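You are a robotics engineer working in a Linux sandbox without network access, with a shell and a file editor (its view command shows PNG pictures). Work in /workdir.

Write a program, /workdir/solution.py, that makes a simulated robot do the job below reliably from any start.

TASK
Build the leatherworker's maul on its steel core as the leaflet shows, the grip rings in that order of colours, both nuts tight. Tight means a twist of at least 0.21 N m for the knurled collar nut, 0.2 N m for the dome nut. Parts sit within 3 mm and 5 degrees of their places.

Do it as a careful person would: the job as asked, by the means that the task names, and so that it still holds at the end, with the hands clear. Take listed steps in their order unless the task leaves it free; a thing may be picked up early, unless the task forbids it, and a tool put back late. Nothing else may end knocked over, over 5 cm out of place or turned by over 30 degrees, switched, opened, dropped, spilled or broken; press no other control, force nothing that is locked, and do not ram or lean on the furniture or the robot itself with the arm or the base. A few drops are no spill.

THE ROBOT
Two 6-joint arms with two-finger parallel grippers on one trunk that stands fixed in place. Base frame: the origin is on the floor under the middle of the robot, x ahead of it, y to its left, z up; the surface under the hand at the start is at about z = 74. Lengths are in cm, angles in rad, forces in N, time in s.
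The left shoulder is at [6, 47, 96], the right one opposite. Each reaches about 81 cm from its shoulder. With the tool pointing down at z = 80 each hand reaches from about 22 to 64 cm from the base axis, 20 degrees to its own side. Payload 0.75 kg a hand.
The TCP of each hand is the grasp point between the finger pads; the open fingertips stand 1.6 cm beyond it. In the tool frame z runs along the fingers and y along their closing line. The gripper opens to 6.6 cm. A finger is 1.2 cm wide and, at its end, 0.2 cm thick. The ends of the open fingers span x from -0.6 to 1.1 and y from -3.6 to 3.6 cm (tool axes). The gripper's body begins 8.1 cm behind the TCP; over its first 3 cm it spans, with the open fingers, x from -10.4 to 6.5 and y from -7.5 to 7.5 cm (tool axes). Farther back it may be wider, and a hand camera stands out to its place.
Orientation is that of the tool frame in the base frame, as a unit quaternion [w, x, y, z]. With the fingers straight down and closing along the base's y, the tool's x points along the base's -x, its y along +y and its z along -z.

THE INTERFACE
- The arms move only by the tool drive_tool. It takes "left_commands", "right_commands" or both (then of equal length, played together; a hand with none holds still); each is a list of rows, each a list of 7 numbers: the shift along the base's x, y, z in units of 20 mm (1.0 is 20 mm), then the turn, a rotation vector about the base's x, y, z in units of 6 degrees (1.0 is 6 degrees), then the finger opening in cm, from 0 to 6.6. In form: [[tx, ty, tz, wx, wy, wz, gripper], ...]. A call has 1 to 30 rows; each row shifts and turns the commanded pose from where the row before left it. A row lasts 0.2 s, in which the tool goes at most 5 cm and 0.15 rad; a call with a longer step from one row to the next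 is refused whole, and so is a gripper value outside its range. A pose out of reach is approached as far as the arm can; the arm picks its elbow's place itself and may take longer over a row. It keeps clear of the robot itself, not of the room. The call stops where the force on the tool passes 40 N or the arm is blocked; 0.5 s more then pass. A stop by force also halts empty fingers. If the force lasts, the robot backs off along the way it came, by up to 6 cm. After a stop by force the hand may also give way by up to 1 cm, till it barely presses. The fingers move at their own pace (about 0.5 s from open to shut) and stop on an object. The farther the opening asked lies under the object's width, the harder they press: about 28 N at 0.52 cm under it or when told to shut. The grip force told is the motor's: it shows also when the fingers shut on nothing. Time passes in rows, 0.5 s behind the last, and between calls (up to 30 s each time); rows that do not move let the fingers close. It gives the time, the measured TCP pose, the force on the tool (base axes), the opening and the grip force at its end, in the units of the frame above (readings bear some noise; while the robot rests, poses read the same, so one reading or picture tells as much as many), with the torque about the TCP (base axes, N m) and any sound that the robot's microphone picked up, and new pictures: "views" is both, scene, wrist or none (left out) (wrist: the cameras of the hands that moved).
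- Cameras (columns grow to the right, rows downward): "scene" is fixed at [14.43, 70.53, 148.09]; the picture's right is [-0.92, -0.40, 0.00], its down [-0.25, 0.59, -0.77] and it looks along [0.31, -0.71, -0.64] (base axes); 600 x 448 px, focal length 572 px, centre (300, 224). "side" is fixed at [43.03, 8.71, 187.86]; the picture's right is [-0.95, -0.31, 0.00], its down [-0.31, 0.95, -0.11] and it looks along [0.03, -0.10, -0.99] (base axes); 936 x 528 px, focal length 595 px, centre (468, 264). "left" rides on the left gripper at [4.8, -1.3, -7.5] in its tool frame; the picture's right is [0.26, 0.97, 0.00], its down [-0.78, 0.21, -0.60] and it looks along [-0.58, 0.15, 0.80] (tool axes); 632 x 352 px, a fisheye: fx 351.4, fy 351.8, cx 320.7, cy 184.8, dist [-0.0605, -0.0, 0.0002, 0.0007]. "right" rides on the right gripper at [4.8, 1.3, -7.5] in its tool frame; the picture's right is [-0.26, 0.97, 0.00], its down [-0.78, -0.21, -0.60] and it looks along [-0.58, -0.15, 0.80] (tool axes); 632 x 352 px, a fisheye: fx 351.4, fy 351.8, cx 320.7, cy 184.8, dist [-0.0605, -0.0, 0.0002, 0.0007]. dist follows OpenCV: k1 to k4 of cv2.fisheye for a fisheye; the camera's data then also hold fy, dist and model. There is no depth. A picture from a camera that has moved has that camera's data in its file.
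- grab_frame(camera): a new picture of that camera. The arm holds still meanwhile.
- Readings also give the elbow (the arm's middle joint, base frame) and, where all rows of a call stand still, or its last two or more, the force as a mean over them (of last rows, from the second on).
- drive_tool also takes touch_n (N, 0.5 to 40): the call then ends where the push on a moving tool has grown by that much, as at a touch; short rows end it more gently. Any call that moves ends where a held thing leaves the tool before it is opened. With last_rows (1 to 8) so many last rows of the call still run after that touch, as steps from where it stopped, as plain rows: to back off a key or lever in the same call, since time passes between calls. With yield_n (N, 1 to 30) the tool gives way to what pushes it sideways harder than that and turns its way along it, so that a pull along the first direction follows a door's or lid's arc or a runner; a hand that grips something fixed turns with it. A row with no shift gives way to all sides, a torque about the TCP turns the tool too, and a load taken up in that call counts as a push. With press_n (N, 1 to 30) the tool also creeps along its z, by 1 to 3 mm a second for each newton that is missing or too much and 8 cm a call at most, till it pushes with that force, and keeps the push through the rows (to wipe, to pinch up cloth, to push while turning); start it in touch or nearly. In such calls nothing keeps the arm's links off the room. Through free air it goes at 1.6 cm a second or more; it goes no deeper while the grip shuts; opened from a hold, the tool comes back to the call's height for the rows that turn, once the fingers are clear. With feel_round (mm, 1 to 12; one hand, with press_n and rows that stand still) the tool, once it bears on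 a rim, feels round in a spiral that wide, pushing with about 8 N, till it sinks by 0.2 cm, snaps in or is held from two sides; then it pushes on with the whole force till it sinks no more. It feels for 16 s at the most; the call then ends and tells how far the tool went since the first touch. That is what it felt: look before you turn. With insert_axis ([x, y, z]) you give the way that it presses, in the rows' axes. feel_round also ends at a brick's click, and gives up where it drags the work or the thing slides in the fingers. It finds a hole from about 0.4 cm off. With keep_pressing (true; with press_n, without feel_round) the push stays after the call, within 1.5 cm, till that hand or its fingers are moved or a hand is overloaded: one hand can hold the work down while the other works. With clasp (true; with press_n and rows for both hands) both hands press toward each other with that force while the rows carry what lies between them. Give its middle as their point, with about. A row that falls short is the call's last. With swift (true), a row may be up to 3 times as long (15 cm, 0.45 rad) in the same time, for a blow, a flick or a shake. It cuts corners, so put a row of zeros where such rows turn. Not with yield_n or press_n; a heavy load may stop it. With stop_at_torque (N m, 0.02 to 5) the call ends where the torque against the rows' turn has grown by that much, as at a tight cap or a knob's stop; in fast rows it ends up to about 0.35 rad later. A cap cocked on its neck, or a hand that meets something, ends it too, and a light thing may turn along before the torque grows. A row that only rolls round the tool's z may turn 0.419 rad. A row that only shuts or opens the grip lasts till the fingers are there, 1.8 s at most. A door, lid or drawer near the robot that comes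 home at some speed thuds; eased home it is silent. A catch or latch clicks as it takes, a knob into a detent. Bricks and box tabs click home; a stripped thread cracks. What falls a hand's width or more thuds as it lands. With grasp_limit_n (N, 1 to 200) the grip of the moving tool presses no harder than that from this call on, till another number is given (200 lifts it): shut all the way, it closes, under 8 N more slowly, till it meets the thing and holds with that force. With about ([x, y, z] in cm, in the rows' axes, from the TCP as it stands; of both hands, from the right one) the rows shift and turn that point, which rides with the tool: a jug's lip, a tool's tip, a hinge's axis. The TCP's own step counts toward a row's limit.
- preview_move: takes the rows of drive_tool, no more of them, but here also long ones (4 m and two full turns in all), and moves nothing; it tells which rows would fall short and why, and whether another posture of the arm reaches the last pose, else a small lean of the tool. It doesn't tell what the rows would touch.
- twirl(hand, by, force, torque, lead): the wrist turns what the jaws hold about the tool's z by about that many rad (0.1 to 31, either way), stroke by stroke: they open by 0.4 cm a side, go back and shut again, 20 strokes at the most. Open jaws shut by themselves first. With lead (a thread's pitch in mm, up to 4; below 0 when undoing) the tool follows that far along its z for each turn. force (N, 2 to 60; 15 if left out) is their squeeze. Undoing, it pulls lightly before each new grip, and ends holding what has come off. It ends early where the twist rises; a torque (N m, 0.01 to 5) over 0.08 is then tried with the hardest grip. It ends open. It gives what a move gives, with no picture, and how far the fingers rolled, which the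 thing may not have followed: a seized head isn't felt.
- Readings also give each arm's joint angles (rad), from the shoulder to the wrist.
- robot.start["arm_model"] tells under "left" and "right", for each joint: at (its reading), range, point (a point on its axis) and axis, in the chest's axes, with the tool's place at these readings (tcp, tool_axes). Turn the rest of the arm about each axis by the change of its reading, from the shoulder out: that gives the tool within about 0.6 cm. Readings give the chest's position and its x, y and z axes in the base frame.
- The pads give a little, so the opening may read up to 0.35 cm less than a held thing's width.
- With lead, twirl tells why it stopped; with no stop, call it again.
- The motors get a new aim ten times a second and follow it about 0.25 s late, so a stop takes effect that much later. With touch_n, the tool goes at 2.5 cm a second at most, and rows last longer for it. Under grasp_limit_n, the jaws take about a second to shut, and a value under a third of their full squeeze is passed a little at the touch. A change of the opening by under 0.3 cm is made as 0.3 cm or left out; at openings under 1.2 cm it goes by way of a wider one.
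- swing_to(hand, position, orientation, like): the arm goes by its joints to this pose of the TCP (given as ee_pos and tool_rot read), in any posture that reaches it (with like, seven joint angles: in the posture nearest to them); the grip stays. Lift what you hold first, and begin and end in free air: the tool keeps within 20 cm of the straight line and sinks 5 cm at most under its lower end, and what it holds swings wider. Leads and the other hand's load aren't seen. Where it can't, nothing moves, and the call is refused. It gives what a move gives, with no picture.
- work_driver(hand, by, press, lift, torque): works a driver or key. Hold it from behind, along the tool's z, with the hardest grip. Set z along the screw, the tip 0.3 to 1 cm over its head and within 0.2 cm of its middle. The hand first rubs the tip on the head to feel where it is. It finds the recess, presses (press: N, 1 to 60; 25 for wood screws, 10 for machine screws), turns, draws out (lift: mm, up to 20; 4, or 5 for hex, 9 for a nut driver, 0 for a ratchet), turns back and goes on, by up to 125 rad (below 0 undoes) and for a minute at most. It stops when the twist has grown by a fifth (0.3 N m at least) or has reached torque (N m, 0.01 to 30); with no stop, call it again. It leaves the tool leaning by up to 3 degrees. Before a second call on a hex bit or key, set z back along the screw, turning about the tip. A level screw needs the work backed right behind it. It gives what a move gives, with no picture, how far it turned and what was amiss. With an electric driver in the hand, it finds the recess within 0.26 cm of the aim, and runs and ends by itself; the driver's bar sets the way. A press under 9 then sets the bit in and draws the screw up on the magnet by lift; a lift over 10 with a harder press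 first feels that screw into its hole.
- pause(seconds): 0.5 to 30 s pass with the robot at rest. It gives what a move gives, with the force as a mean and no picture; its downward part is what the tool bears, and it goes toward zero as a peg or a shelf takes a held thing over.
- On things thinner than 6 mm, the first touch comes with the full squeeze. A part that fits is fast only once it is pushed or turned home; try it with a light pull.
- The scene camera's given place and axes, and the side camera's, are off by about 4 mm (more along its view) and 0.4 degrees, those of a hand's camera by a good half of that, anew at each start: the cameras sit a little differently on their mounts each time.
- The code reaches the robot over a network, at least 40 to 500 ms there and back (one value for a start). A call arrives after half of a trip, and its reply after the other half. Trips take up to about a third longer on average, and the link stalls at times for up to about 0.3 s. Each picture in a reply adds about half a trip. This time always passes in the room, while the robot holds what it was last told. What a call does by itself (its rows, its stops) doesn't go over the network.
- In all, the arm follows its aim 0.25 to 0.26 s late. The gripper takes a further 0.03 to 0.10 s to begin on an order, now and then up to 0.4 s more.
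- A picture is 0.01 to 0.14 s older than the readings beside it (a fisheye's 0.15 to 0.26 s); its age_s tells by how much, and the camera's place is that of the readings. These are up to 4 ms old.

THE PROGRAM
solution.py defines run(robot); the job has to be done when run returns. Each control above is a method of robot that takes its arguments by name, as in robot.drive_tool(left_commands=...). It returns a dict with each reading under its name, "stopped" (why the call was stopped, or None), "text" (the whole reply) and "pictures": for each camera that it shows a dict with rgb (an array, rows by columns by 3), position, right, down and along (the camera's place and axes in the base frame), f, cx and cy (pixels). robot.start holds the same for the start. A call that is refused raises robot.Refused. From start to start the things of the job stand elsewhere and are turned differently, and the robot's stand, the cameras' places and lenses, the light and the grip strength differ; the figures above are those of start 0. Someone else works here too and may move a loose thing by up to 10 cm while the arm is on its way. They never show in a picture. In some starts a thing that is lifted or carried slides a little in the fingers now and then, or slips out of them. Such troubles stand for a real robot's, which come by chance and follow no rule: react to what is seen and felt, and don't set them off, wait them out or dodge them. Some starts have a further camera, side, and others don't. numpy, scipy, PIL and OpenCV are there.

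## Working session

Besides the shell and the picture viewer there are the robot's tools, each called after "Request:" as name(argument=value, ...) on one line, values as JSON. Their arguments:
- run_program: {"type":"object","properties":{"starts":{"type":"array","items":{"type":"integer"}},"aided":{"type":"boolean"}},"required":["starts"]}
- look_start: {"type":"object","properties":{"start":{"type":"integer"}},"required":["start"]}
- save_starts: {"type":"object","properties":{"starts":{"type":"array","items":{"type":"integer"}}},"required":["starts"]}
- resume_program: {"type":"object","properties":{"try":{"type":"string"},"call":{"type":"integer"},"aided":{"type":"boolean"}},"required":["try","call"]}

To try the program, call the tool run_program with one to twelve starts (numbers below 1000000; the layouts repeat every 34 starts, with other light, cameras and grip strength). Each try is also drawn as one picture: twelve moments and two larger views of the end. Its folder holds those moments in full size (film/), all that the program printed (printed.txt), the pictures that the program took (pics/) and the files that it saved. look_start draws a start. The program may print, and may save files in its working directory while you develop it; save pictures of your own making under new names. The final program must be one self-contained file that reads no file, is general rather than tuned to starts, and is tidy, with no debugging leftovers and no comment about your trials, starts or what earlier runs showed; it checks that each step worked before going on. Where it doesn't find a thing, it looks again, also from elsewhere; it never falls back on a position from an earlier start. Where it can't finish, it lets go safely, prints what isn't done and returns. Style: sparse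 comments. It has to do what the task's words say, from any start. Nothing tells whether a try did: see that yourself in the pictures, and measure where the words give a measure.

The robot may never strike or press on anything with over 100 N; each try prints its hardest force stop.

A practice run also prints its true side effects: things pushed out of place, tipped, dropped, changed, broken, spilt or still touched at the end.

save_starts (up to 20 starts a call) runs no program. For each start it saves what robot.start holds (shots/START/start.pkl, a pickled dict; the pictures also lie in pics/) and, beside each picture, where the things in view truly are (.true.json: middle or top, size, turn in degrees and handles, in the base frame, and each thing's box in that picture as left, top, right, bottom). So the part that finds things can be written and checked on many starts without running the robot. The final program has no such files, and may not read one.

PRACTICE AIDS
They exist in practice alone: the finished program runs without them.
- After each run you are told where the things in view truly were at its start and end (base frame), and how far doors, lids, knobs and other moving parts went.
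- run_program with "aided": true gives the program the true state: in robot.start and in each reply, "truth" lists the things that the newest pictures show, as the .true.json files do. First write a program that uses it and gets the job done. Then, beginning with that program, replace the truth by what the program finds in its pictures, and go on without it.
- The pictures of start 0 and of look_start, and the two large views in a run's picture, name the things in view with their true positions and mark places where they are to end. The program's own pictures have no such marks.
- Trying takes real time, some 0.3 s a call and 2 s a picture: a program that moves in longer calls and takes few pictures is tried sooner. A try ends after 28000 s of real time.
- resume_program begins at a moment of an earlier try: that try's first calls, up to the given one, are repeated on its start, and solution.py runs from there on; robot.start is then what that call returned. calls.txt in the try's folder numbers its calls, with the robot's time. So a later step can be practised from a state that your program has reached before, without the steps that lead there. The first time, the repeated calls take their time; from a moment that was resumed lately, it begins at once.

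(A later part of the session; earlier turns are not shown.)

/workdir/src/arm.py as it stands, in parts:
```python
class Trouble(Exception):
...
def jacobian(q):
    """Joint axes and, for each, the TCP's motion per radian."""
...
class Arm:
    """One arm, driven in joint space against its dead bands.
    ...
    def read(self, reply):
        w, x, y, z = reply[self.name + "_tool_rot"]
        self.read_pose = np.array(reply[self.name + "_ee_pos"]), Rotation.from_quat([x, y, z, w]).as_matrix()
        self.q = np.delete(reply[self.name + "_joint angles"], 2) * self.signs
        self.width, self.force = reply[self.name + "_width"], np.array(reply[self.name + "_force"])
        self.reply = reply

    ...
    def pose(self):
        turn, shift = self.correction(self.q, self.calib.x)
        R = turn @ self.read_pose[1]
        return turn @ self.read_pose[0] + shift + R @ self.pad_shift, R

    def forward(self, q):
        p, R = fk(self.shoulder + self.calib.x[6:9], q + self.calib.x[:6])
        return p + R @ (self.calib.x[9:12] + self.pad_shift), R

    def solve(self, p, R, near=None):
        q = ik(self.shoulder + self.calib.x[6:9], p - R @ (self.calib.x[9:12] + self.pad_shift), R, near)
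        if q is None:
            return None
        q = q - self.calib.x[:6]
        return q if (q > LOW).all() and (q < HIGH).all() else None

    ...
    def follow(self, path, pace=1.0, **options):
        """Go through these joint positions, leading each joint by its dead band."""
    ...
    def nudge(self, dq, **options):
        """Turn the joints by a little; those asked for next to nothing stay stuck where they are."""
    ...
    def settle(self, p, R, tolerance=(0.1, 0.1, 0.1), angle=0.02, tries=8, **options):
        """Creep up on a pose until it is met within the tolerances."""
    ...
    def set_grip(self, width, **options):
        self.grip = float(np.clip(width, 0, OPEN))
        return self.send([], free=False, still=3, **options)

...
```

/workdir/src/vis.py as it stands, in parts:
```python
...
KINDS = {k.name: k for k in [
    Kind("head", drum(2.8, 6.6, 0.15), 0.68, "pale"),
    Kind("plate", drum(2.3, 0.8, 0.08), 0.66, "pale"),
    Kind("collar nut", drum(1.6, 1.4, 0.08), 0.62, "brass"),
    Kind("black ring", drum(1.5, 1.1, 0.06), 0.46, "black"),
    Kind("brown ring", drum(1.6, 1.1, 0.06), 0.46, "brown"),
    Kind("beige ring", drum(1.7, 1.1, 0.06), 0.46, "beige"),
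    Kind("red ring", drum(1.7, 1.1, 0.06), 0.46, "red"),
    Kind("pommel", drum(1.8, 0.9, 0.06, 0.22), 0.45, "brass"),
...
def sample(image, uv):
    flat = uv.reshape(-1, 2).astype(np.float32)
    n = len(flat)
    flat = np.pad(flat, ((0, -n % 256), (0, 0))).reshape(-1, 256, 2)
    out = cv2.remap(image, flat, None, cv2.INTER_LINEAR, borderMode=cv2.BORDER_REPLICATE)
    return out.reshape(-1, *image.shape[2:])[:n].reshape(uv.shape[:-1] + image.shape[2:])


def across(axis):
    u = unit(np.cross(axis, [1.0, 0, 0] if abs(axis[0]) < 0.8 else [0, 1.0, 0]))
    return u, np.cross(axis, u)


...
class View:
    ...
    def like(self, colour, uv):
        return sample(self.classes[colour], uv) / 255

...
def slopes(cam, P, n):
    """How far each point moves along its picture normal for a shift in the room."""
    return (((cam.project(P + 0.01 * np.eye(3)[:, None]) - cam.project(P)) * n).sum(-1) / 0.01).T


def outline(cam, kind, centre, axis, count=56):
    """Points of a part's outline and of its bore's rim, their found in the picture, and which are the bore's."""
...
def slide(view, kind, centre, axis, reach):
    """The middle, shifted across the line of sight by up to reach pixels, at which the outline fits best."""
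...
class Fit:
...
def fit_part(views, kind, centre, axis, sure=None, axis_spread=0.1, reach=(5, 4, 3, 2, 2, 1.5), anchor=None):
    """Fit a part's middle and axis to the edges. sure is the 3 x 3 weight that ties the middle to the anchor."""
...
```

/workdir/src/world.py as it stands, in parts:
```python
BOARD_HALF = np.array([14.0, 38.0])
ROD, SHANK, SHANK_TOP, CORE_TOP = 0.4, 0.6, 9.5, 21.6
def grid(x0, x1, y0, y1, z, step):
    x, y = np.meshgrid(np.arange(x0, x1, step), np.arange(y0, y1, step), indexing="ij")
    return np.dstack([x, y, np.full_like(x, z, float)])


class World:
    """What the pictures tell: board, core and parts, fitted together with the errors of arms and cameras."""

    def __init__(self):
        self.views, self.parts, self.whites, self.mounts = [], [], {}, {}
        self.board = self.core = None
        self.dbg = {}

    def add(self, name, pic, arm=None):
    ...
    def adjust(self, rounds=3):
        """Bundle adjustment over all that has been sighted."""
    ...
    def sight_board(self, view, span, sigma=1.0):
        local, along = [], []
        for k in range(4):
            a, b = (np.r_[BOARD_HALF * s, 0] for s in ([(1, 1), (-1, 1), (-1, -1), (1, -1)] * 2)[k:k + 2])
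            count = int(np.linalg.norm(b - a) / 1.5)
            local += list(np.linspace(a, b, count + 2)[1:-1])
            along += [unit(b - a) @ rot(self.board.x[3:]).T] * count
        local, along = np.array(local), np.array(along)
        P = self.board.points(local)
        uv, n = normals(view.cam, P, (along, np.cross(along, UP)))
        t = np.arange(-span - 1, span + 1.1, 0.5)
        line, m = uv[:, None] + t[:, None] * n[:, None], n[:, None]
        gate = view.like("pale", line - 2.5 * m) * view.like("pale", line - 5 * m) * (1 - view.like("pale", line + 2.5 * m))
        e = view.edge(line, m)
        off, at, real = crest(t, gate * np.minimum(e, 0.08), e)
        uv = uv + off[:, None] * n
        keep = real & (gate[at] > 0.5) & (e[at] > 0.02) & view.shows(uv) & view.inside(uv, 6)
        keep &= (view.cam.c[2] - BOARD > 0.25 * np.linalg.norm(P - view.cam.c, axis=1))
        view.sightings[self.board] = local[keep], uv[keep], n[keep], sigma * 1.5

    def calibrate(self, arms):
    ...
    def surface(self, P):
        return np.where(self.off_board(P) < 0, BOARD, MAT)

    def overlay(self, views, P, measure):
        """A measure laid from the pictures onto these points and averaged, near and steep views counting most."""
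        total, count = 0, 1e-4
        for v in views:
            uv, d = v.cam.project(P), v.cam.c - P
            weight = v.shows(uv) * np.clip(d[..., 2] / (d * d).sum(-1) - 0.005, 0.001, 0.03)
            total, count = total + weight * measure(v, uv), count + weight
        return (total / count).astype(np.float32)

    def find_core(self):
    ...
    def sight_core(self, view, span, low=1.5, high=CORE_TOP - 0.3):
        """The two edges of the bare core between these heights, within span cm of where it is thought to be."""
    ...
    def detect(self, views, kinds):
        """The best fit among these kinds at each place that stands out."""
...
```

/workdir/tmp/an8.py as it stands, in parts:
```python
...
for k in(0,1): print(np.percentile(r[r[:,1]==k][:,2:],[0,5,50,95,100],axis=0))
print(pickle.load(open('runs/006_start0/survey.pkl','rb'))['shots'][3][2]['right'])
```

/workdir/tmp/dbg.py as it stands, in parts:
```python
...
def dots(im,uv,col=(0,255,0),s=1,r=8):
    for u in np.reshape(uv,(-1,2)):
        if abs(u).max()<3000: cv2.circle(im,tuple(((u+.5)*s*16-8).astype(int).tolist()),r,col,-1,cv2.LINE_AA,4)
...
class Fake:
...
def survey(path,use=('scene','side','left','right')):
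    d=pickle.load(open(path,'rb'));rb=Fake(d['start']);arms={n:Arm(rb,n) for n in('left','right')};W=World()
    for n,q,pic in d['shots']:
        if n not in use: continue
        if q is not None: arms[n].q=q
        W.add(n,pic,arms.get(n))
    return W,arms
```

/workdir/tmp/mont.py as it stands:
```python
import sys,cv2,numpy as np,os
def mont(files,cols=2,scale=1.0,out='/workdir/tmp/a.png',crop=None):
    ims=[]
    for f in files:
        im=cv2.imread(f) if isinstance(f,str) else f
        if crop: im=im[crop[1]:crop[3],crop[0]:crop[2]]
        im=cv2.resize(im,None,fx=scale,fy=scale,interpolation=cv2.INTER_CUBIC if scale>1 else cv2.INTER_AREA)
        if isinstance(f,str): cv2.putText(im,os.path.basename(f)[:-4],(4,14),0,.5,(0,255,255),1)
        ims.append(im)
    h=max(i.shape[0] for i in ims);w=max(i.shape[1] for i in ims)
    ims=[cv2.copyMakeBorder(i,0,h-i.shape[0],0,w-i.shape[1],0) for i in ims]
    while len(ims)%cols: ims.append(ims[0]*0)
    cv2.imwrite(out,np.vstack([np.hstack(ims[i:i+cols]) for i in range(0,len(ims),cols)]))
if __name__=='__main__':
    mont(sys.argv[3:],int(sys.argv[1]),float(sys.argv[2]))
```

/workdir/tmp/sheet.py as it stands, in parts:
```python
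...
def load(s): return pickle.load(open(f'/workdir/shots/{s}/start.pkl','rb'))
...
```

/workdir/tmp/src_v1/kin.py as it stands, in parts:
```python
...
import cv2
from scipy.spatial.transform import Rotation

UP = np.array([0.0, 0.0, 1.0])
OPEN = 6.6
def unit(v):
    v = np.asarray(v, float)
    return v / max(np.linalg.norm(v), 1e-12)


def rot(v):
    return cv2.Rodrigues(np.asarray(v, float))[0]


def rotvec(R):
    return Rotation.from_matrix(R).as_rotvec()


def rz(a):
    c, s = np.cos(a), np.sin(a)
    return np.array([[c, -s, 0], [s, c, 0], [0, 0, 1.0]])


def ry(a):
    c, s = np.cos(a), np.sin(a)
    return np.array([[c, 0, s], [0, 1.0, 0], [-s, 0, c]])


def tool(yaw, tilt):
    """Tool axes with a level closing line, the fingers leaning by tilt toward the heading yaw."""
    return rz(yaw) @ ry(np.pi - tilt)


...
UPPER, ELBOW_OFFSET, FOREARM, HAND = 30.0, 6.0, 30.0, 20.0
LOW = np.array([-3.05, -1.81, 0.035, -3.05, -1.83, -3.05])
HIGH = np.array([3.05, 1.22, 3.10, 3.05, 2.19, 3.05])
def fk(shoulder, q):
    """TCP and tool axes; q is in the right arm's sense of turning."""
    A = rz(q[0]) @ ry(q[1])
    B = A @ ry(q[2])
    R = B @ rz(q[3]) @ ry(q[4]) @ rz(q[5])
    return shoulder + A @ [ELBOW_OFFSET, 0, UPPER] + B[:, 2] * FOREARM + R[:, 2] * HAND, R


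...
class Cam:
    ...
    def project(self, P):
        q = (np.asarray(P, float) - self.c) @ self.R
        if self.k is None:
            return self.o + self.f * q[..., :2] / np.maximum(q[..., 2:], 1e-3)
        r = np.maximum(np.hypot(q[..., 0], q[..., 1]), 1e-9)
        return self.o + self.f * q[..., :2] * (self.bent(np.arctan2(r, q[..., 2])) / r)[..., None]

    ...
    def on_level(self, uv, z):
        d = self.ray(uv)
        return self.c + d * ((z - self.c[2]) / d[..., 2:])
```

View /workdir/tmp/a.png

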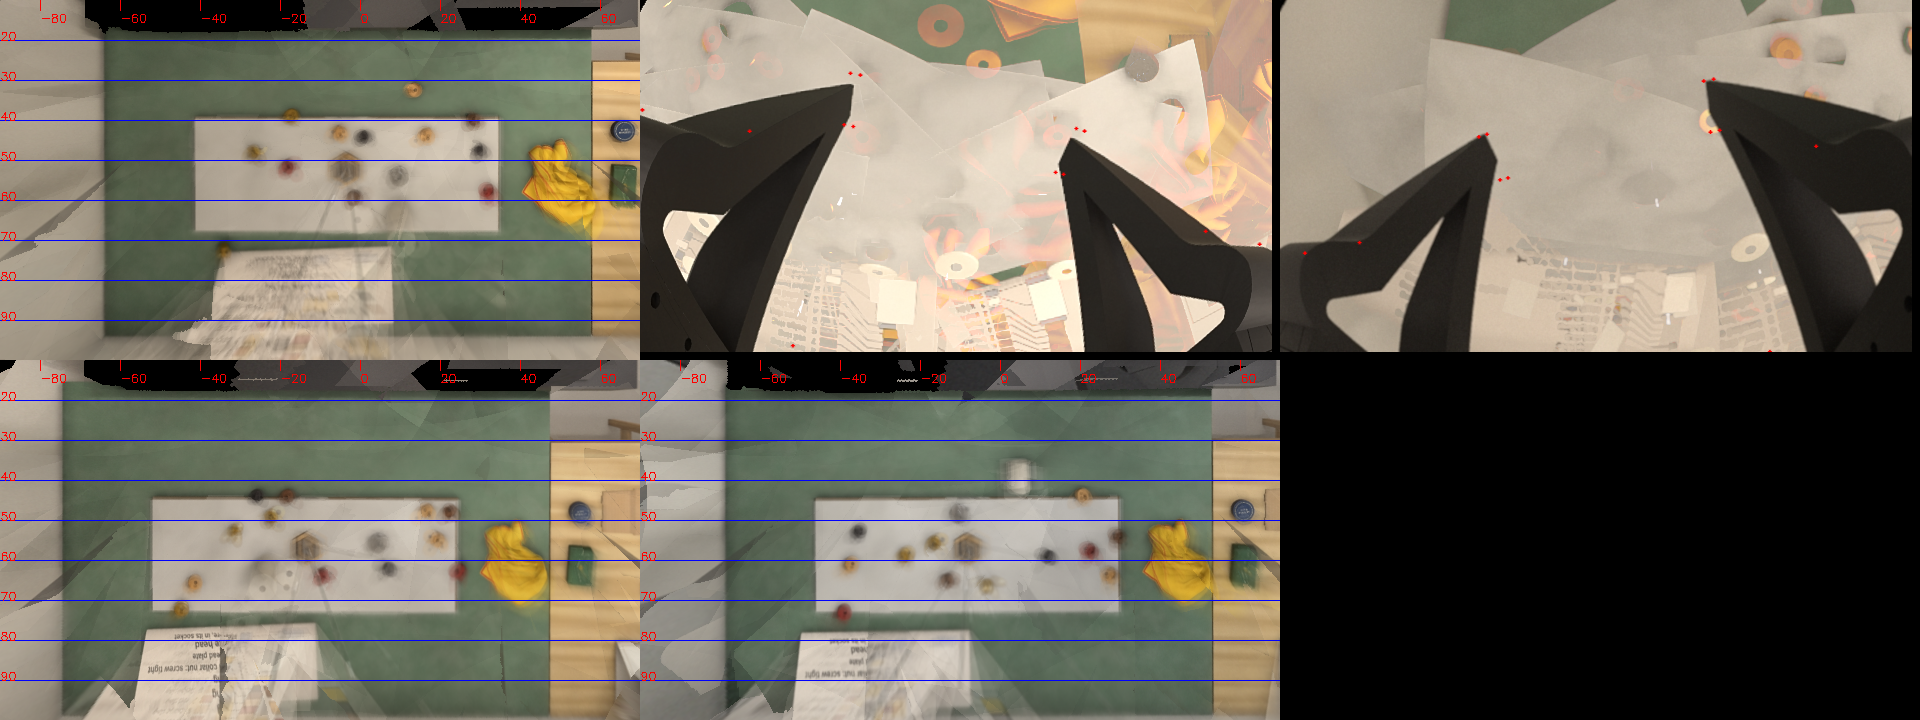

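```bash
cd /workdir && cat > tmp/t5.py <<'E'
exec(open('/workdir/tmp/t2.py').read().split("if __name__")[0])
ims=[]
for s in(0,4,9,16,22,26):
    W,arms=survey(f'runs/006_start{s}/survey.pkl')
    for n in('left','right'):
        V=[v for v in W.views if v.arm is arms[n]];m=np.max([v.light for v in V],0);a=arms[n];v=V[-1]
        told=Cam(v.pic);p,R=fk(a.shoulder,a.q)
        for sg in(-1,1):
            u=told.project(p+R@[.8,3.4*sg,1.2])
            im=cv2.getRectSubPix(np.clip(np.exp(m)*220,0,255).astype(np.uint8),(61,61),tuple(map(float,u)));im=cv2.cvtColor(cv2.resize(im,None,fx=3.5,fy=3.5,interpolation=cv2.INTER_CUBIC),cv2.COLOR_GRAY2BGR)
            for x,y,z in[(-.6,3.3,1.6),(1.1,3.3,1.6),(-.6,3.55,1.6),(1.1,3.55,1.6)]: dots(im,told.project(p+R@[x,y*sg,z])-u+30,(0,0,255),3.5,r=30)
            ims.append(im)
mont(ims,8,1)
E
python3 tmp/t5.py
```

```text
(no output)
```

View /workdir/tmp/a.png

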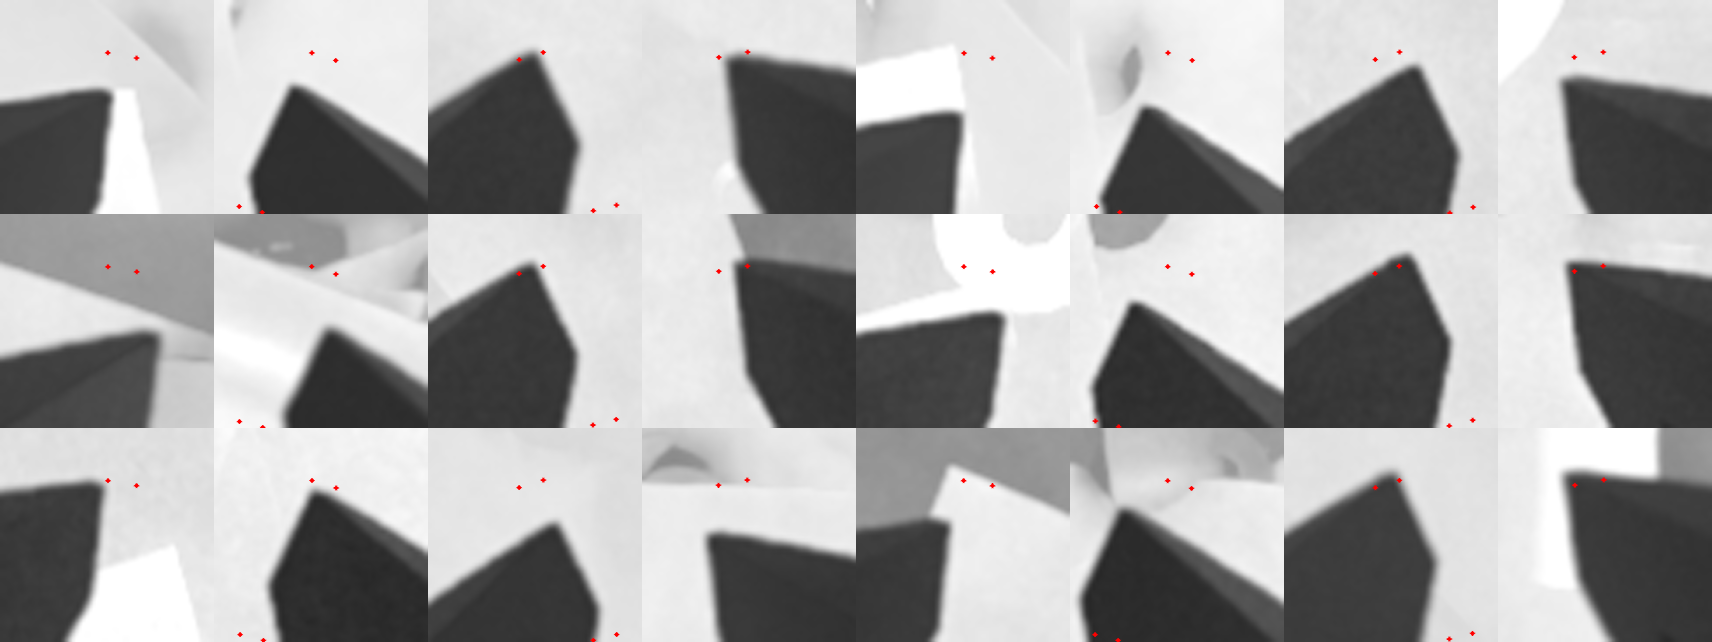

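```bash
cd /workdir && cat > tmp/t6.py <<'E'
exec(open('/workdir/tmp/dbg.py').read())
from scipy.optimize import least_squares
def corners(light,cam,p,R,w):
    out=[]
    for sg in(-1,1):
        B=p+R@[0.8,sg*w/2,1.6];u=cam.project(B);d=unit(unit(cam.project(B+R@[.1,0,0])-u)+.5*unit(cam.project(B-R@[0,.1*sg,0])-u))
        g=np.arange(-22,22,.25);uv=u+np.stack(np.meshgrid(g,g),-1);L=np.exp(sample(light,uv))
        dark=np.percentile(L,5);m=L<dark+.17
        n,lab=cv2.connectedComponents(m.astype(np.uint8));k=np.bincount(lab[m]).argmax();pts=uv[lab==k];sc=pts@d
        out.append(pts[sc>sc.max()-.5].mean(0))
    return np.array(out)
res=[]
for s in range(34):
    st=pickle.load(open(f'shots/{s}/start.pkl','rb'))
    for n in('left','right'):
        a=Arm(Fake(st),n);W=World();v=W.add(n,st['pictures'][n],a);p,R=a.read_pose
        uv=corners(v.light,v.cam,p,R,a.width)
        r=least_squares(lambda x:(v.cam.project(p+(np.array([[0,-a.width/2,0],[0,a.width/2,0]])+x)@R.T)-uv).ravel(),[.8,0,1.6])
        res.append([s,n=='left',*r.x,abs(r.fun).max(),a.width])
res=np.array(res);ok=res[:,5]<.8
print(ok.sum(),np.median(res[ok],0),res[ok].std(0));print(np.percentile(res[ok,2:5],[0,10,50,90,100],axis=0))
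for k in(0,1):print(res[ok&(res[:,1]==k)].mean(0))
print(np.sort(res[:,5]))
E
python3 tmp/t6.py
```

```text
45 [16.    0.    0.89 -0.04  1.42  0.28  6.6 ] [9.87 0.49 0.19 0.17 0.3  0.19 0.01]
[[ 0.43 -0.49  0.92]
 [ 0.66 -0.24  1.13]
 [ 0.89 -0.04  1.42]
 [ 1.15  0.15  1.79]
 [ 1.25  0.38  2.66]]
[17.11  0.    0.9   0.02  1.57  0.34  6.6 ]
[14.28  1.    0.86 -0.14  1.29  0.27  6.6 ]
[ 0.01  0.03  0.04  0.07  0.08  0.11  0.12  0.12  0.12  0.13  0.13  0.15  0.18  0.2   0.21  0.21  0.22  0.25  0.25  0.26  0.27  0.28  0.28  0.28  0.31  0.32  0.32  0.33  0.34  0.37  0.38
  0.39  0.39  0.45  0.51  0.55  0.56  0.57  0.58  0.59  0.59  0.61  0.62  0.66  0.68  0.8   0.82  0.91  0.92  1.    1.01  1.16  1.23  1.63  1.73  1.76  1.98  2.39  3.46  5.55  8.11  8.32
  8.35 10.7  12.29 12.39 13.08 16.9 ]
```

```bash
cd /workdir && cat > src/plan.py <<'E'


def solid(points):
    points = np.array(points, float)
    return points, np.unique(ConvexHull(points).equations.round(6), axis=0)


def box(*spans):
    return solid([(x, y, z) for x in spans[0] for y in spans[1] for z in spans[2]])


CORNER = np.array([0.9, 0, 1.6])
FINGER = solid([(x, y, z) for z, xs, thick in ((1.6, (-0.25, 0.9), 0.25), (-4.5, (-3, 2.6), 2.2), (-7.5, (-3, 2.6), 2.2))
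                for x in xs for y in (0, thick)])
BODY = [box((-3, 2), (-7.6, 7.6), (-9.7, -7.2)), box((-3.8, 2), (-3, 3), (-23, -9.7)),
        box((-10.5, -4), (-3, 3), (-13.5, -9)), box((2, 6.5), (-3, 3), (-11, -7))]


def shell(kind, centre, axis):
    """Points on a part's surface."""
    u, v = across(axis)
    circle = np.outer(np.cos(ANGLES[::3]), u) + np.outer(np.sin(ANGLES[::3]), v)
    heights = np.linspace(-kind.half, kind.half, 2 + int(kind.half))
    rings = [kind.radius * circle + h * axis for h in heights] + [0.5 * kind.radius * circle[::2] + kind.half * axis]
    return centre + np.vstack(rings)


class Room:
    """What the hand has to stay clear of."""

    def __init__(self, world, without=None):
        self.world = world
        core = world.core
        rod = core.points(np.outer(np.arange(0.5, CORE_TOP, 0.5), UP))
        socket = core.x[:3] + np.c_[3.8 * np.cos(ANGLES[::2]), 3.8 * np.sin(ANGLES[::2]), np.full(24, 0.7)]
        rim = world.board.points(board_rim(1.0)[0])
        parts = [shell(p.kind, p.centre, p.axis) for p in world.parts if p is not without]
        self.points = np.vstack([rod, socket, rim, *parts])
        self.radii = np.r_[np.where(rod[:, 2] < BOARD + SHANK_TOP, SHANK, ROD), np.zeros(len(self.points) - len(rod))]

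    def gap(self, arm, q, width, held=None, floor=0.0):
        """The least distance of the hand, the forearm and a held part; floor is added to that from the table."""
        p, R = arm.forward(q)
        near = np.linalg.norm(self.points - p, axis=1) < 28
        local, radii = (self.points[near] - p) @ R, self.radii[near]
        jaw = np.c_[local[:, 0], abs(local[:, 1]) - width / 2, local[:, 2]]
        pieces = BODY + ([held] if held else [])
        gaps = [(local @ planes[:, :3].T + planes[:, 3]).max(1) for _, planes in pieces]
        gaps.append((jaw @ FINGER[1][:, :3].T + FINGER[1][:, 3]).max(1))
        gap = (np.min(gaps, 0) - radii).min(initial=9)
        wrist = p - HAND * R[:, 2]
        back = -(rz(q[0]) @ ry(q[1] + q[2]))[:, 2]
        d = self.points[:45] - wrist
        gap = min(gap, np.linalg.norm(d - np.outer(np.clip(d @ back, 0, FOREARM), back), axis=1).min() - 4)
        tips = FINGER[0] + [0, width / 2, 0]
        P = p + np.vstack([tips, tips * [1, -1, 1]] + [corners for corners, _ in pieces]) @ R.T
        return min(gap, (P[:, 2] - self.world.surface(P)).min() + floor, self.world.within(P).min())

    def passable(self, arm, path, width, held, margin):
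        for a, b in zip(path, path[1:]):
            count = int(max(abs(b - a)[:3].max() * 50, abs(b - a)[3:].max() * 16)) + 2
            if any(self.gap(arm, q, width, held) < margin for q in np.linspace(a, b, count)):
                return False
        return True

    def route(self, arm, goal, width, held=None):
        """Joint positions that lead to the goal: straight, else over raised or drawn-back places."""
        def aside(q, height, back):
            p, R = arm.forward(q)
            p = np.r_[p[:2] - back * unit(p[:2] - arm.shoulder[:2]), max(p[2] + 1, height)]
            return arm.solve(p, R, q)
        ends = [self.gap(arm, q, width, held) for q in (arm.q, goal)]
        ways = [[]]
        for back in (0, 6, 14):
            for height in (85, 92, 102, 106):
                first, last = aside(arm.q, height, back), aside(goal, height, back)
                ways += [[first], [last], [first, last], [aside(arm.q, 85, 0), first, last, aside(goal, 85, 0)]]
        ways = [[arm.q, *way, goal] for way in ways if all(q is not None for q in way)]
        ways.sort(key=lambda way: abs(np.diff(way, axis=0) * [2, 2, 2, 1, 1, 1]).max(1).sum() + 0.05 * len(way))
        for margin in (2.0, 1.0, 0.4):
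            for way in ways:
                if self.passable(arm, way, width, held, min(margin, min(ends) - 0.1 / margin)):
                    return way[1:]
        raise Trouble(f"the {arm.name} arm finds no free way")


def strain(q):
    """How awkward a posture is: near the wrist's dead point, a joint's end or full stretch."""
    if q is None:
        return np.inf
    slack = np.minimum(q - LOW, HIGH - q).min()
    return 6 * max(0, 0.3 - abs(q[4])) + 6 * max(0, 0.2 - slack) + 3 * max(0, 0.75 - q[2]) + 0.05 * q[3] ** 2


class Grasp:
    """A way to hold a part: the tool's lean against its axis, with the fingers' lowest corner near its foot."""

    def __init__(self, kind, tilt):
        self.kind, self.tilt, self.R = kind, tilt, tool(0, tilt)
        tip = np.array([0.33 + 0.57 * np.clip(tilt / 0.45, -1, 1), 0, 1.6])
        lowest = min(self.R[2] @ [x, 0, 1.6] for x in (-0.25, 0.9))
        bite = 3.6 if kind.name == "head" else 0.15
        self.p = np.array([-self.R[0] @ tip, 0, bite - kind.half - lowest])
        self.width = min(2 * kind.radius + 1.2, OPEN)

    def on(self, centre, frame):
        """The tool's pose on a part whose frame holds the heading, the closing line and its axis."""
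        return centre + frame @ self.p, frame @ self.R


def frames(axis, step=10):
    """Frames round an axis; the first has a level closing line."""
    level = unit(np.cross(axis, [1.0, 0, 0] if abs(axis[2]) > 0.99 else -UP))
    first = np.c_[np.cross(level, axis), level, axis]
    return [first @ rz(a) for a in np.radians(np.arange(0, 360, step))]
E
python3 - <<'E'
s=open('/workdir/src/kin.py').read()
s=s.replace("from scipy.spatial.transform import Rotation","from scipy.spatial import ConvexHull\nfrom scipy.spatial.transform import Rotation")
open('/workdir/src/kin.py','w').write(s)
s=open('/workdir/src/world.py').read()
old=s[s.index("        local, along = [], []\n"):s.index("        P = self.board.points(local)\n")]
s=s.replace(old,"        local, along = board_rim(1.5)\n        along = along @ rz(self.board.x[5]).T\n")
s=s.replace('''class World:''','''def board_rim(step):
    """Points along the board's upper edge, anticlockwise, and the edge's direction there."""
    corners = np.c_[BOARD_HALF * [(1, 1), (-1, 1), (-1, -1), (1, -1), (1, 1)], np.zeros(5)]
    sides = [np.linspace(a, b, int(np.linalg.norm(b - a) / step) + 2)[1:-1] for a, b in zip(corners, corners[1:])]
    return np.vstack(sides), np.vstack([[unit(side[1] - side[0])] * len(side) for side in sides])


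class World:''')
s=s.replace('''    def overlay(''','''    def within(self, P):
        """How far points keep from the leaflet, the shelf over it, the walls and the robot's own stand."""
        x, y, z = np.transpose(P)
        leaflet = (self.leaflet + 0.45 * (z - MAT) - x) * 0.91
        shelf = np.maximum(self.leaflet - 4 - x, 110 - z)
        return np.min([leaflet, shelf, 58 - abs(y - self.board.x[1]) + 30 * (y > 0), np.maximum(x - 19, z - 86)], 0)

    def find_leaflet(self):
        """The leaflet's foot is the nearest long pale edge on the mat behind the board."""
        P = grid(self.board.x[0] + BOARD_HALF[0] + 2.5, 95, self.board.x[1] - 50, self.board.x[1] + 35, MAT, 0.25)
        pale = self.overlay(self.views, P, lambda v, uv: v.like("pale", uv)) > 0.6
        rows = np.flatnonzero(pale.sum(1) > 40)
        if not len(rows):
            raise Trouble("the leaflet isn't found")
        self.leaflet = P[rows[0], 0, 0]

    def overlay(''')
open('/workdir/src/world.py','w').write(s)
s=open('/workdir/src/arm.py').read()
s+='''
    def find_pads(self, views):
        """The fingertips' true place before the camera, from their corners in pictures of the open hand."""
        light, cam = np.exp(np.max([v.light for v in views], 0)), views[-1].cam
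        p, R = self.pose()
        corners = p + (CORNER + np.outer([-0.5, 0.5], [0, self.width, 0])) @ R.T
        steps, seen = np.arange(-25, 25, 0.25), []
        for corner, uv in zip(corners, cam.project(corners)):
            down, inward = cam.project(corner + 0.1 * np.array([R[:, 0], unit(corners.mean(0) - corner)])) - uv
            patch = uv + np.stack(np.meshgrid(steps, steps), -1)
            shade = sample(light, patch)
            dark = shade < np.interp(0.45, [0, 1], np.percentile(shade, [5, 70]))
            label = cv2.connectedComponents(dark.astype(np.uint8))[1]
            finger = patch[label == np.bincount(label[dark]).argmax()]
            ahead = finger @ unit(unit(down) + 0.5 * unit(inward))
            seen.append(finger[ahead > ahead.max() - 0.5].mean(0))
        shift = np.zeros(3)
        for _ in range(3):
            A = slopes(cam, np.repeat(corners + shift, 2, 0), np.tile(np.eye(2), (2, 1)))
            miss = (seen - cam.project(corners + shift)).ravel()
            shift += np.linalg.lstsq(A, miss, rcond=None)[0]
        if abs(miss).max() < 2 and np.linalg.norm(shift) < 1:
            self.pad_shift = self.pad_shift + shift @ R
        return abs(miss).max()
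'''
open('/workdir/src/arm.py','w').write(s)
E
cat > tmp/t7.py <<'E'
exec(open('/workdir/tmp/dbg.py').read())
for s in(0,4,9,16,22,26):
    W,arms=survey(f'runs/006_start{s}/survey.pkl');W.calibrate(arms.values());W.find_leaflet();print(s,W.leaflet-W.board.x[0],end=' ')
    for n,a in arms.items():
        a.read_pose=fk(a.shoulder,a.q);print('%.2f'%a.find_pads([v for v in W.views if v.arm is a]),a.pad_shift,a.calib.x[9:12],end=' | ')
    print()
E
python3 tmp/t7.py
```

```text
0 18.750000000000007 0.23 [-0.02 -0.13 -0.28] [ 0.02  0.08 -0.12] | 0.57 [ 0.31  0.02 -0.29] [-0.36  0.06 -0.09] | 
4 19.75 0.20 [-0.22 -0.12 -0.36] [ 0.13  0.24 -0.11] | 0.18 [-0.08 -0.03  0.25] [-0.05  0.07 -0.44] | 
9 18.0 14.67 [0. 0. 0.] [ 0.05 -0.13  0.  ] | 0.49 [ 0.44  0.15 -0.47] [-0.3  -0.04  0.12] | 
16 19.000000000000007 1.04 [-0.38  0.04  0.38] [ 0.29 -0.07 -0.7 ] | 0.21 [ 0.19 -0.03  0.16] [-0.17  0.08 -0.46] | 
22 20.0 0.87 [ 0.38 -0.16 -0.53] [-0.38  0.25  0.33] | 0.04 [-0.31 -0.05  0.03] [ 0.25  0.07 -0.27] | 
26 19.749999999999993 0.07 [-0.17 -0.3  -0.13] [ 0.14  0.3  -0.35] | 0.08 [0.29 0.04 0.  ] [-0.37  0.06 -0.29] | 
```

```bash
cd /workdir && sed -i 's/dark = shade < np.interp(0.45, \[0, 1\], np.percentile(shade, \[5, 70\]))/dark = shade < np.percentile(shade, 10) + 0.18/' src/arm.py && python3 tmp/t7.py | cut -c1-130 && cat > src/job.py <<'E'


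SURVEY = [((24, 40, 100), 0, -5), ((40, 42, 101), -25, -15), ((52, 40, 101), -75, 0), ((38, 22, 102), 5, -12),
          ((33, 7, 101), -10, 0), ((24, 18, 98), -50, 10), ((30, 14, 92), 35, 5), ((31, 33, 90), -35, 20)]
TOUCH = 18


def align(a, b):
    """The least turn that takes direction a to b."""
    c = np.cross(a, b)
    return rot(unit(c) * np.arctan2(np.linalg.norm(c), a @ b))


class Held:
    """A part in the fingers: its middle and axis in the tool's frame."""

    def __init__(self, grasp):
        self.kind, self.grasp = grasp.kind, grasp
        self.centre, self.axis = -grasp.p @ grasp.R, grasp.R[2]

    def solid(self):
        return solid(shell(self.kind, self.centre, self.axis)[::2])

    def tool_for(self, centre, axis, yaw):
        """The tool's pose that puts the part there."""
        R = rz(yaw) @ self.grasp.R
        R = align(R @ self.axis, axis) @ R
        return centre - R @ self.centre, R


class Job:
    def __init__(self, robot):
        self.robot, self.world = robot, World()
        self.arms = [Arm(robot, "left"), Arm(robot, "right")]
        self.height = 0.3

    def look(self, arm):
        return self.world.add(arm.name, self.robot.grab_frame(camera=arm.name)["pictures"][arm.name], arm)

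    def home(self, arm):
        return arm.solve(np.array([22, 52 * arm.side, 104.0]), tool(0, 0))

    def survey(self):
        world = self.world
        for arm in self.arms:
            p, R = arm.pose()
            arm.follow([arm.solve(np.r_[p[:2], max(p[2], 104)], R), self.home(arm)])
        for name in ("scene", "side"):
            if name in self.robot.start["pictures"]:
                world.add(name, self.robot.grab_frame(camera=name)["pictures"][name])
        for arm in self.arms:
            views = []
            for (x, y, z), yaw, tilt in SURVEY:
                R = tool(np.radians(yaw * arm.side), np.radians(tilt))
                arm.follow([arm.solve(np.array([x, y * arm.side, z], float), R)], still=2)
                views.append(self.look(arm))
            log("pads", arm.find_pads(views), arm.pad_shift)
            arm.follow([self.home(arm)])
        world.calibrate(self.arms)
        world.find_core()
        world.find_leaflet()
        world.parts = [f for f in world.detect(world.views, KINDS.values()) if f.score > 0.38]
        self.builder = min(self.arms, key=lambda arm: np.linalg.norm(arm.shoulder - world.core.x[:3]))
        for f in world.parts:
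            log(f.kind.name, f.centre, f.axis, f.score)
        log("core", world.core.x[:3], np.degrees(world.core.x[3:]), world.leaflet)

    def go(self, arm, q, held=None, without=None, **options):
        path = Room(self.world, without).route(arm, q, arm.width, held and held.solid())
        stopped = arm.follow(path, **options)
        if stopped:
            log("go stopped", stopped)

    def line(self, arm, p, R, pace=0.5, **options):
        """Move the tool straight to a pose."""
        p0, R0 = arm.pose()
        turn, path, q = rotvec(R @ R0.T), [], arm.q
        for t in np.linspace(0, 1, int(max(np.linalg.norm(p - p0) / 0.8, np.linalg.norm(turn) / 0.06)) + 2)[1:]:
            q = arm.solve(p0 + t * (p - p0), rot(t * turn) @ R0, q)
            if q is None:
                raise Trouble(f"a place is out of the {arm.name} arm's reach")
            path.append(q)
        return arm.follow(path, pace, **options)

    def on_core(self, height):
        core = self.world.core
        return core.points(height * UP), rot(core.x[3:])[:, 2]

    def threading(self, held, without=None):
        """The cheapest heading with which a part held so goes from over the tip down to its seat."""
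        arm, room, best = self.builder, Room(self.world, without), (np.inf, None)
        d = self.world.core.x[:2] - arm.shoulder[:2]
        for off in np.radians(np.arange(-60, 61, 10)):
            yaw, cost, q = np.arctan2(d[1], d[0]) + off, 0.3 * off ** 2, None
            for foot in np.linspace(CORE_TOP + 1.5, self.height, 6):
                before, q = q, arm.solve(*held.tool_for(*self.on_core(foot + held.kind.half), yaw), q)
                cost += strain(q) / 2
                if cost > best[0] or q is None:
                    break
                cost += 0 if before is None else 0.3 * abs(q - before).max()
            else:
                gap = room.gap(arm, q, 2 * held.kind.radius + 1, floor=1)
                cost += 3 * max(0, 0.6 - gap) + 20 * (gap < 0.1)
                best = min(best, (cost, yaw))
        return best

    def grasps(self, arm, part, tilt):
        """The ways to take a part with this lean, cheapest first."""
        grasp, room, ways = Grasp(part.kind, tilt), Room(self.world, part), []
        for frame in frames(part.axis):
            p, R = grasp.on(part.centre, frame)
            q = arm.solve(p, R)
            over = None if q is None else arm.solve(p + 3.5 * UP, R, q)
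            if over is not None:
                gap = min(room.gap(arm, k, grasp.width, floor=0.8) for k in (q, over))
                cost = strain(q) + strain(over) + 4 * abs(R[2, 1]) + 2 * max(0, 0.95 - gap) + 0.15 * abs(q[3])
                if gap > 0.3:
                    ways.append((cost, grasp, frame))
        return sorted(ways, key=lambda way: way[0])

    def stance(self, arm, part, R):
        """Joints from which the hand's camera sees a part well between the open fingers."""
        room = Room(self.world)
        for distance in (16, 19, 23):
            for steep in (0.3, 0.15, 0.0):
                turned = rot(steep * R[:, 1] * np.sign(R[2, 0]) * -1) @ R
                camera = part.centre - turned @ unit([-0.42, 0.1 * arm.side, 0.9]) * (distance + part.kind.half)
                q = arm.solve(camera - turned @ [4.8, -1.3 * arm.side, -7.5], turned, arm.q)
                if q is not None and room.gap(arm, q, OPEN) > 1.5:
                    return q
        raise Trouble(f"the {part.kind.name} can't be looked at")

    def pick(self, arm, part, grasp, frame):
        p, R = grasp.on(part.centre, frame)
        arm.grip = OPEN
        self.go(arm, self.stance(arm, part, R), still=2)
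        view = self.look(arm)
        kind = part.kind
        start = slide(view, kind, part.centre, part.axis, 12)
        start = view.cam.on_level(view.cam.project(start), part.centre[2])
        fit = fit_part([view], kind, start, part.axis, np.diag([0.3, 0.3, 100]), 0.002, anchor=part.centre)
        log("pick", kind.name, fit.centre - part.centre, fit.score, fit.seen)
        show(view, "pick", fit)
        part.centre = fit.centre
        p, R = grasp.on(part.centre, frame)
        arm.grip = grasp.width
        self.go(arm, arm.solve(p + (2 * kind.half + 1.2 if kind.name != "head" else 4.2) * UP, R, arm.q))
        self.line(arm, p + 0.5 * UP, R, touch_n=TOUCH)
        ok = arm.settle(p, R, (0.1, 0.1, 0.08), touch_n=TOUCH)
        log(" at", ok, arm.pose()[0] - p, arm.force)
        arm.set_grip(0)
        log(" width", arm.width, arm.pose()[0] - p)
        held = Held(grasp)
        self.world.parts.remove(part)
        self.line(arm, p + 4 * UP, R, still=2)
        self.inspect(arm, held, self.look(arm), 10)
        return held

    def inspect(self, arm, held, view, reach=0):
        p, R = arm.pose()
        centre, axis = p + R @ held.centre, R @ held.axis
        start = slide(view, held.kind, centre, axis, reach) if reach else centre
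        fit = fit_part([view], held.kind, start, axis, np.eye(3), 0.1, anchor=centre)
        show(view, "held", fit)
        centre, axis = (fit.centre - p) @ R, fit.axis @ R
        log(" held", centre - held.centre, np.degrees(np.cross(held.axis, axis)), fit.score, fit.seen, arm.width)
        held.centre, held.axis = centre, axis
        return fit

    def sight(self, arm, held):
        view = self.look(arm)
        world = self.world
        for span in (0.3, 0.1):
            good = world.sight_core(view, span, max(self.height + 0.3, CORE_TOP - 8))
            world.adjust(2)
        log(" core", good, self.on_core(CORE_TOP)[0], view.wobble.x * 100)
        return self.inspect(arm, held, view)

    def thread(self, held, seat):
        arm, half = self.builder, held.kind.half
        cost, yaw = self.threading(held)
        log("thread", cost, np.degrees(yaw))

        def at(foot):
            return held.tool_for(*self.on_core(foot + half), yaw)
        self.go(arm, arm.solve(*at(CORE_TOP + 2.2), arm.q), held, still=2)
        self.sight(arm, held)
        self.line(arm, *at(CORE_TOP + 0.7), still=2)
        self.sight(arm, held)
        ok = arm.settle(*at(CORE_TOP + 0.45), (0.04, 0.04, 0.2))
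        log(" over", ok, arm.pose()[0] - at(CORE_TOP + 0.45)[0], arm.force, arm.q)
        drop = (arm.pose()[0][2] - at(CORE_TOP - 0.7)[0][2]) / -jacobian(arm.q)[2, 1]
        for k in range(3):
            stopped = arm.nudge(np.array([0, drop / 3, 0, 0, 0, 0]), touch_n=TOUCH)
            log(" in", stopped, arm.pose()[0] - at(CORE_TOP)[0], arm.force)
        self.inspect(arm, held, self.look(arm))
        if stopped:
            raise Trouble("stuck")
        for foot in np.linspace(CORE_TOP - 0.7, seat + 0.15, int((CORE_TOP - seat) / 4) + 2)[1:]:
            stopped = self.line(arm, *at(foot), touch_n=25)
            log(" down", foot, stopped, arm.pose()[0] - at(foot)[0], arm.force)
            if stopped:
                break
        self.inspect(arm, held, self.look(arm))
        return yaw

    def let_go(self, held):
        arm = self.builder
        arm.set_grip(held.grasp.width)
        p, R = arm.pose()
        back = unit(R[:, 2] * [1, 1, 0])
        self.line(arm, p + 1.0 * UP - 4.5 * back, R, still=2)
        view = self.look(arm)
        centre, axis = self.on_core(self.height + held.kind.half)
        fit = fit_part([view], held.kind, centre, axis, np.diag([3, 3, 0.3]), 0.01, (9, 7, 5, 3, 2, 1.5))
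        show(view, "seat", fit)
        log(" seated", fit.centre - centre, fit.score)
        self.world.parts.append(Fit(held.kind, centre, axis))
        self.height += 2 * held.kind.half

    def fetch(self, name):
        part = max((p for p in self.world.parts if p.kind.name == name and p.score), key=lambda p: -p.centre[1])
        options = []
        for tilt in np.radians([60, 65] if name == "head" else [30, 40, 45, 50]):
            ways = self.grasps(self.builder, part, tilt)
            if ways:
                options.append((ways[0][0] + self.threading(Held(ways[0][1]), part)[0], *ways[0][1:]))
        log("options", [(round(o[0], 2), round(np.degrees(o[1].tilt))) for o in options])
        return self.pick(self.builder, part, *min(options, key=lambda o: o[0])[1:])
E
cat > tmp/hook.py <<'E'


import pickle, traceback
np.set_printoptions(precision=2, suppress=True, linewidth=200)
LOGF = []
def log(*a):
    if not LOGF: LOGF.extend([open('log.txt', 'w'), 0])
    print(*[round(float(x), 2) if isinstance(x, (float, np.floating)) else np.array(x) if isinstance(x, list) and x and isinstance(x[0], float) else x for x in a], file=LOGF[0], flush=True)
def show(view, tag, *fits):
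    log_n = LOGF[1] = LOGF[1] + 1
    im = cv2.resize(view.rgb[:, :, ::-1], None, fx=2, fy=2, interpolation=cv2.INTER_CUBIC)
    def dots(uv, col):
        for u in uv:
            if abs(u).max() < 3000: cv2.circle(im, tuple(((u + .5) * 32 - 8).astype(int).tolist()), 16, col, -1, cv2.LINE_AA, 4)
    for f in fits: dots(view.cam.project(outline(view.cam, f.kind, f.centre, f.axis)[0]), (0, 255, 0))
    for m, (l, uv, n, s) in view.sightings.items(): dots(view.cam.project(m.points(l)), (0, 0, 255))
    cv2.imwrite('d%03d_%s.jpg' % (log_n, tag), im, [1, 85])
    log('   [%d]' % log_n)
E
cat > tmp/exp5.py <<'E'
def run(robot):
    job = Job(robot)
    try:
        job.survey()
        for name in ('head', 'plate'):
            held = job.fetch(name)
            job.thread(held, job.height)
            job.let_go(held)
        held = job.fetch('collar nut')
        job.thread(held, SHANK_TOP)
        job.let_go(held)
    except Exception:
        log(traceback.format_exc())
E
cat > tmp/mk.sh <<'E'
#!/bin/bash
cd /workdir; cat src/kin.py src/vis.py src/arm.py src/world.py src/plan.py src/job.py tmp/hook.py "$@" > solution.py; python3 -m py_compile solution.py && wc -l solution.py
E
chmod +x tmp/mk.sh; tmp/mk.sh tmp/exp5.py
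cat > tmp/t8.py <<'E'
exec(open('/workdir/tmp/dbg.py').read())
def log(*a): print(*a)
W,arms=survey('runs/006_start0/survey.pkl');W.calibrate(arms.values());W.find_leaflet();W.find_core()
W.parts=[f for f in W.detect(W.views,KINDS.values()) if f.score>.38]
j=Job(arms['left'].robot);j.world=W;j.arms=list(arms.values());j.builder=a=arms['right'];a.q=j.home(a)
def pick(arm,part,grasp,frame):
    p,R=grasp.on(part.centre,frame);q=j.stance(arm,part,R);t=time.time();r=Room(W).route(arm,q,6.6);print(part.centre,np.degrees(np.arctan2(frame[1,0],frame[0,0])),arm.solve(p,R),arm.forward(q)[0]-p,arm.forward(q)[1][:,2],len(r),time.time()-t,j.threading(Held(grasp),part))
j.pick=pick
for n,h in(('head',.3),('plate',6.9),('collar nut',9.5),('red ring',12),('black ring',9)):
    j.height=h;t=time.time()
    try:j.fetch(n)
    except Exception as e: print(n,repr(e))
    print(time.time()-t)
E
python3 tmp/t8.py
```

```text
0 18.750000000000007 0.36 [-0.03 -0.13 -0.3 ] [ 0.02  0.08 -0.12] | 0.58 [ 0.3   0.03 -0.33] [-0.36  0.06 -0.09] | 
4 19.75 0.13 [-0.22 -0.11 -0.33] [ 0.13  0.24 -0.11] | 0.33 [-0.09 -0.03  0.21] [-0.05  0.07 -0.44] | 
9 18.0 14.50 [0. 0. 0.] [ 0.05 -0.13  0.  ] | 0.07 [ 0.39  0.12 -0.44] [-0.3  -0.04  0.12] | 
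16 19.000000000000007 1.04 [-0.38  0.03  0.33] [ 0.29 -0.07 -0.7 ] | 0.28 [ 0.18 -0.02  0.12] [-0.17  0.08 -0.46] | 
22 20.0 0.96 [ 0.38 -0.16 -0.58] [-0.38  0.25  0.33] | 0.01 [-0.31 -0.04 -0.01] [ 0.25  0.07 -0.27] | 
26 19.749999999999993 0.23 [-0.18 -0.3  -0.15] [ 0.14  0.3  -0.35] | 0.05 [ 0.28  0.05 -0.04] [-0.37  0.06 -0.29] | 
1233 solution.py
options []
head ValueError('min() iterable argument is empty')
0.00316619873046875
options [(np.float64(23.78), 45), (np.float64(2.43), 50)]
[52.62  9.56 75.6 ] 50.00000020872497 [0.86 1.15 0.86 0.04 0.25 0.01] [-8.6  -8.62  5.39] [ 0.43  0.51 -0.75] 2 0.13708710670471191 (np.float64(0.3799254922780978), np.float64(0.2479016875433997))
0.18352413177490234
options [(np.float64(22.13), 30), (np.float64(0.19), 40), (np.float64(0.22), 45), (np.float64(0.34), 50)]
[ 46.99 -26.3   75.9 ] -99.99999996168866 [ 0.64  1.01  1.07 -0.39  1.61  2.5 ] [1.17 4.51 4.85] [-0.07 -0.38 -0.92] 2 0.026615142822265625 (np.float64(0.11017788176071464), np.float64(0.7715004631416985))
0.14961695671081543
options [(np.float64(0.86), 30), (np.float64(0.24), 40), (np.float64(0.3), 45), (np.float64(0.3), 50)]
red ring Trouble("the red ring can't be looked at")
0.09917140007019043
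options [(np.float64(23.41), 30), (np.float64(0.3), 40), (np.float64(0.46), 45), (np.float64(0.62), 50)]
[43.24  0.95 75.75] 3.747529487288884e-09 [ 1.09  0.95  1.19 -0.81  0.85  1.64] [-4.53  0.36  4.6 ] [ 0.39  0.   -0.92] 2 0.032636404037475586 (np.float64(0.11371028584189113), np.float64(0.7715004631416985))
0.1290898323059082
```

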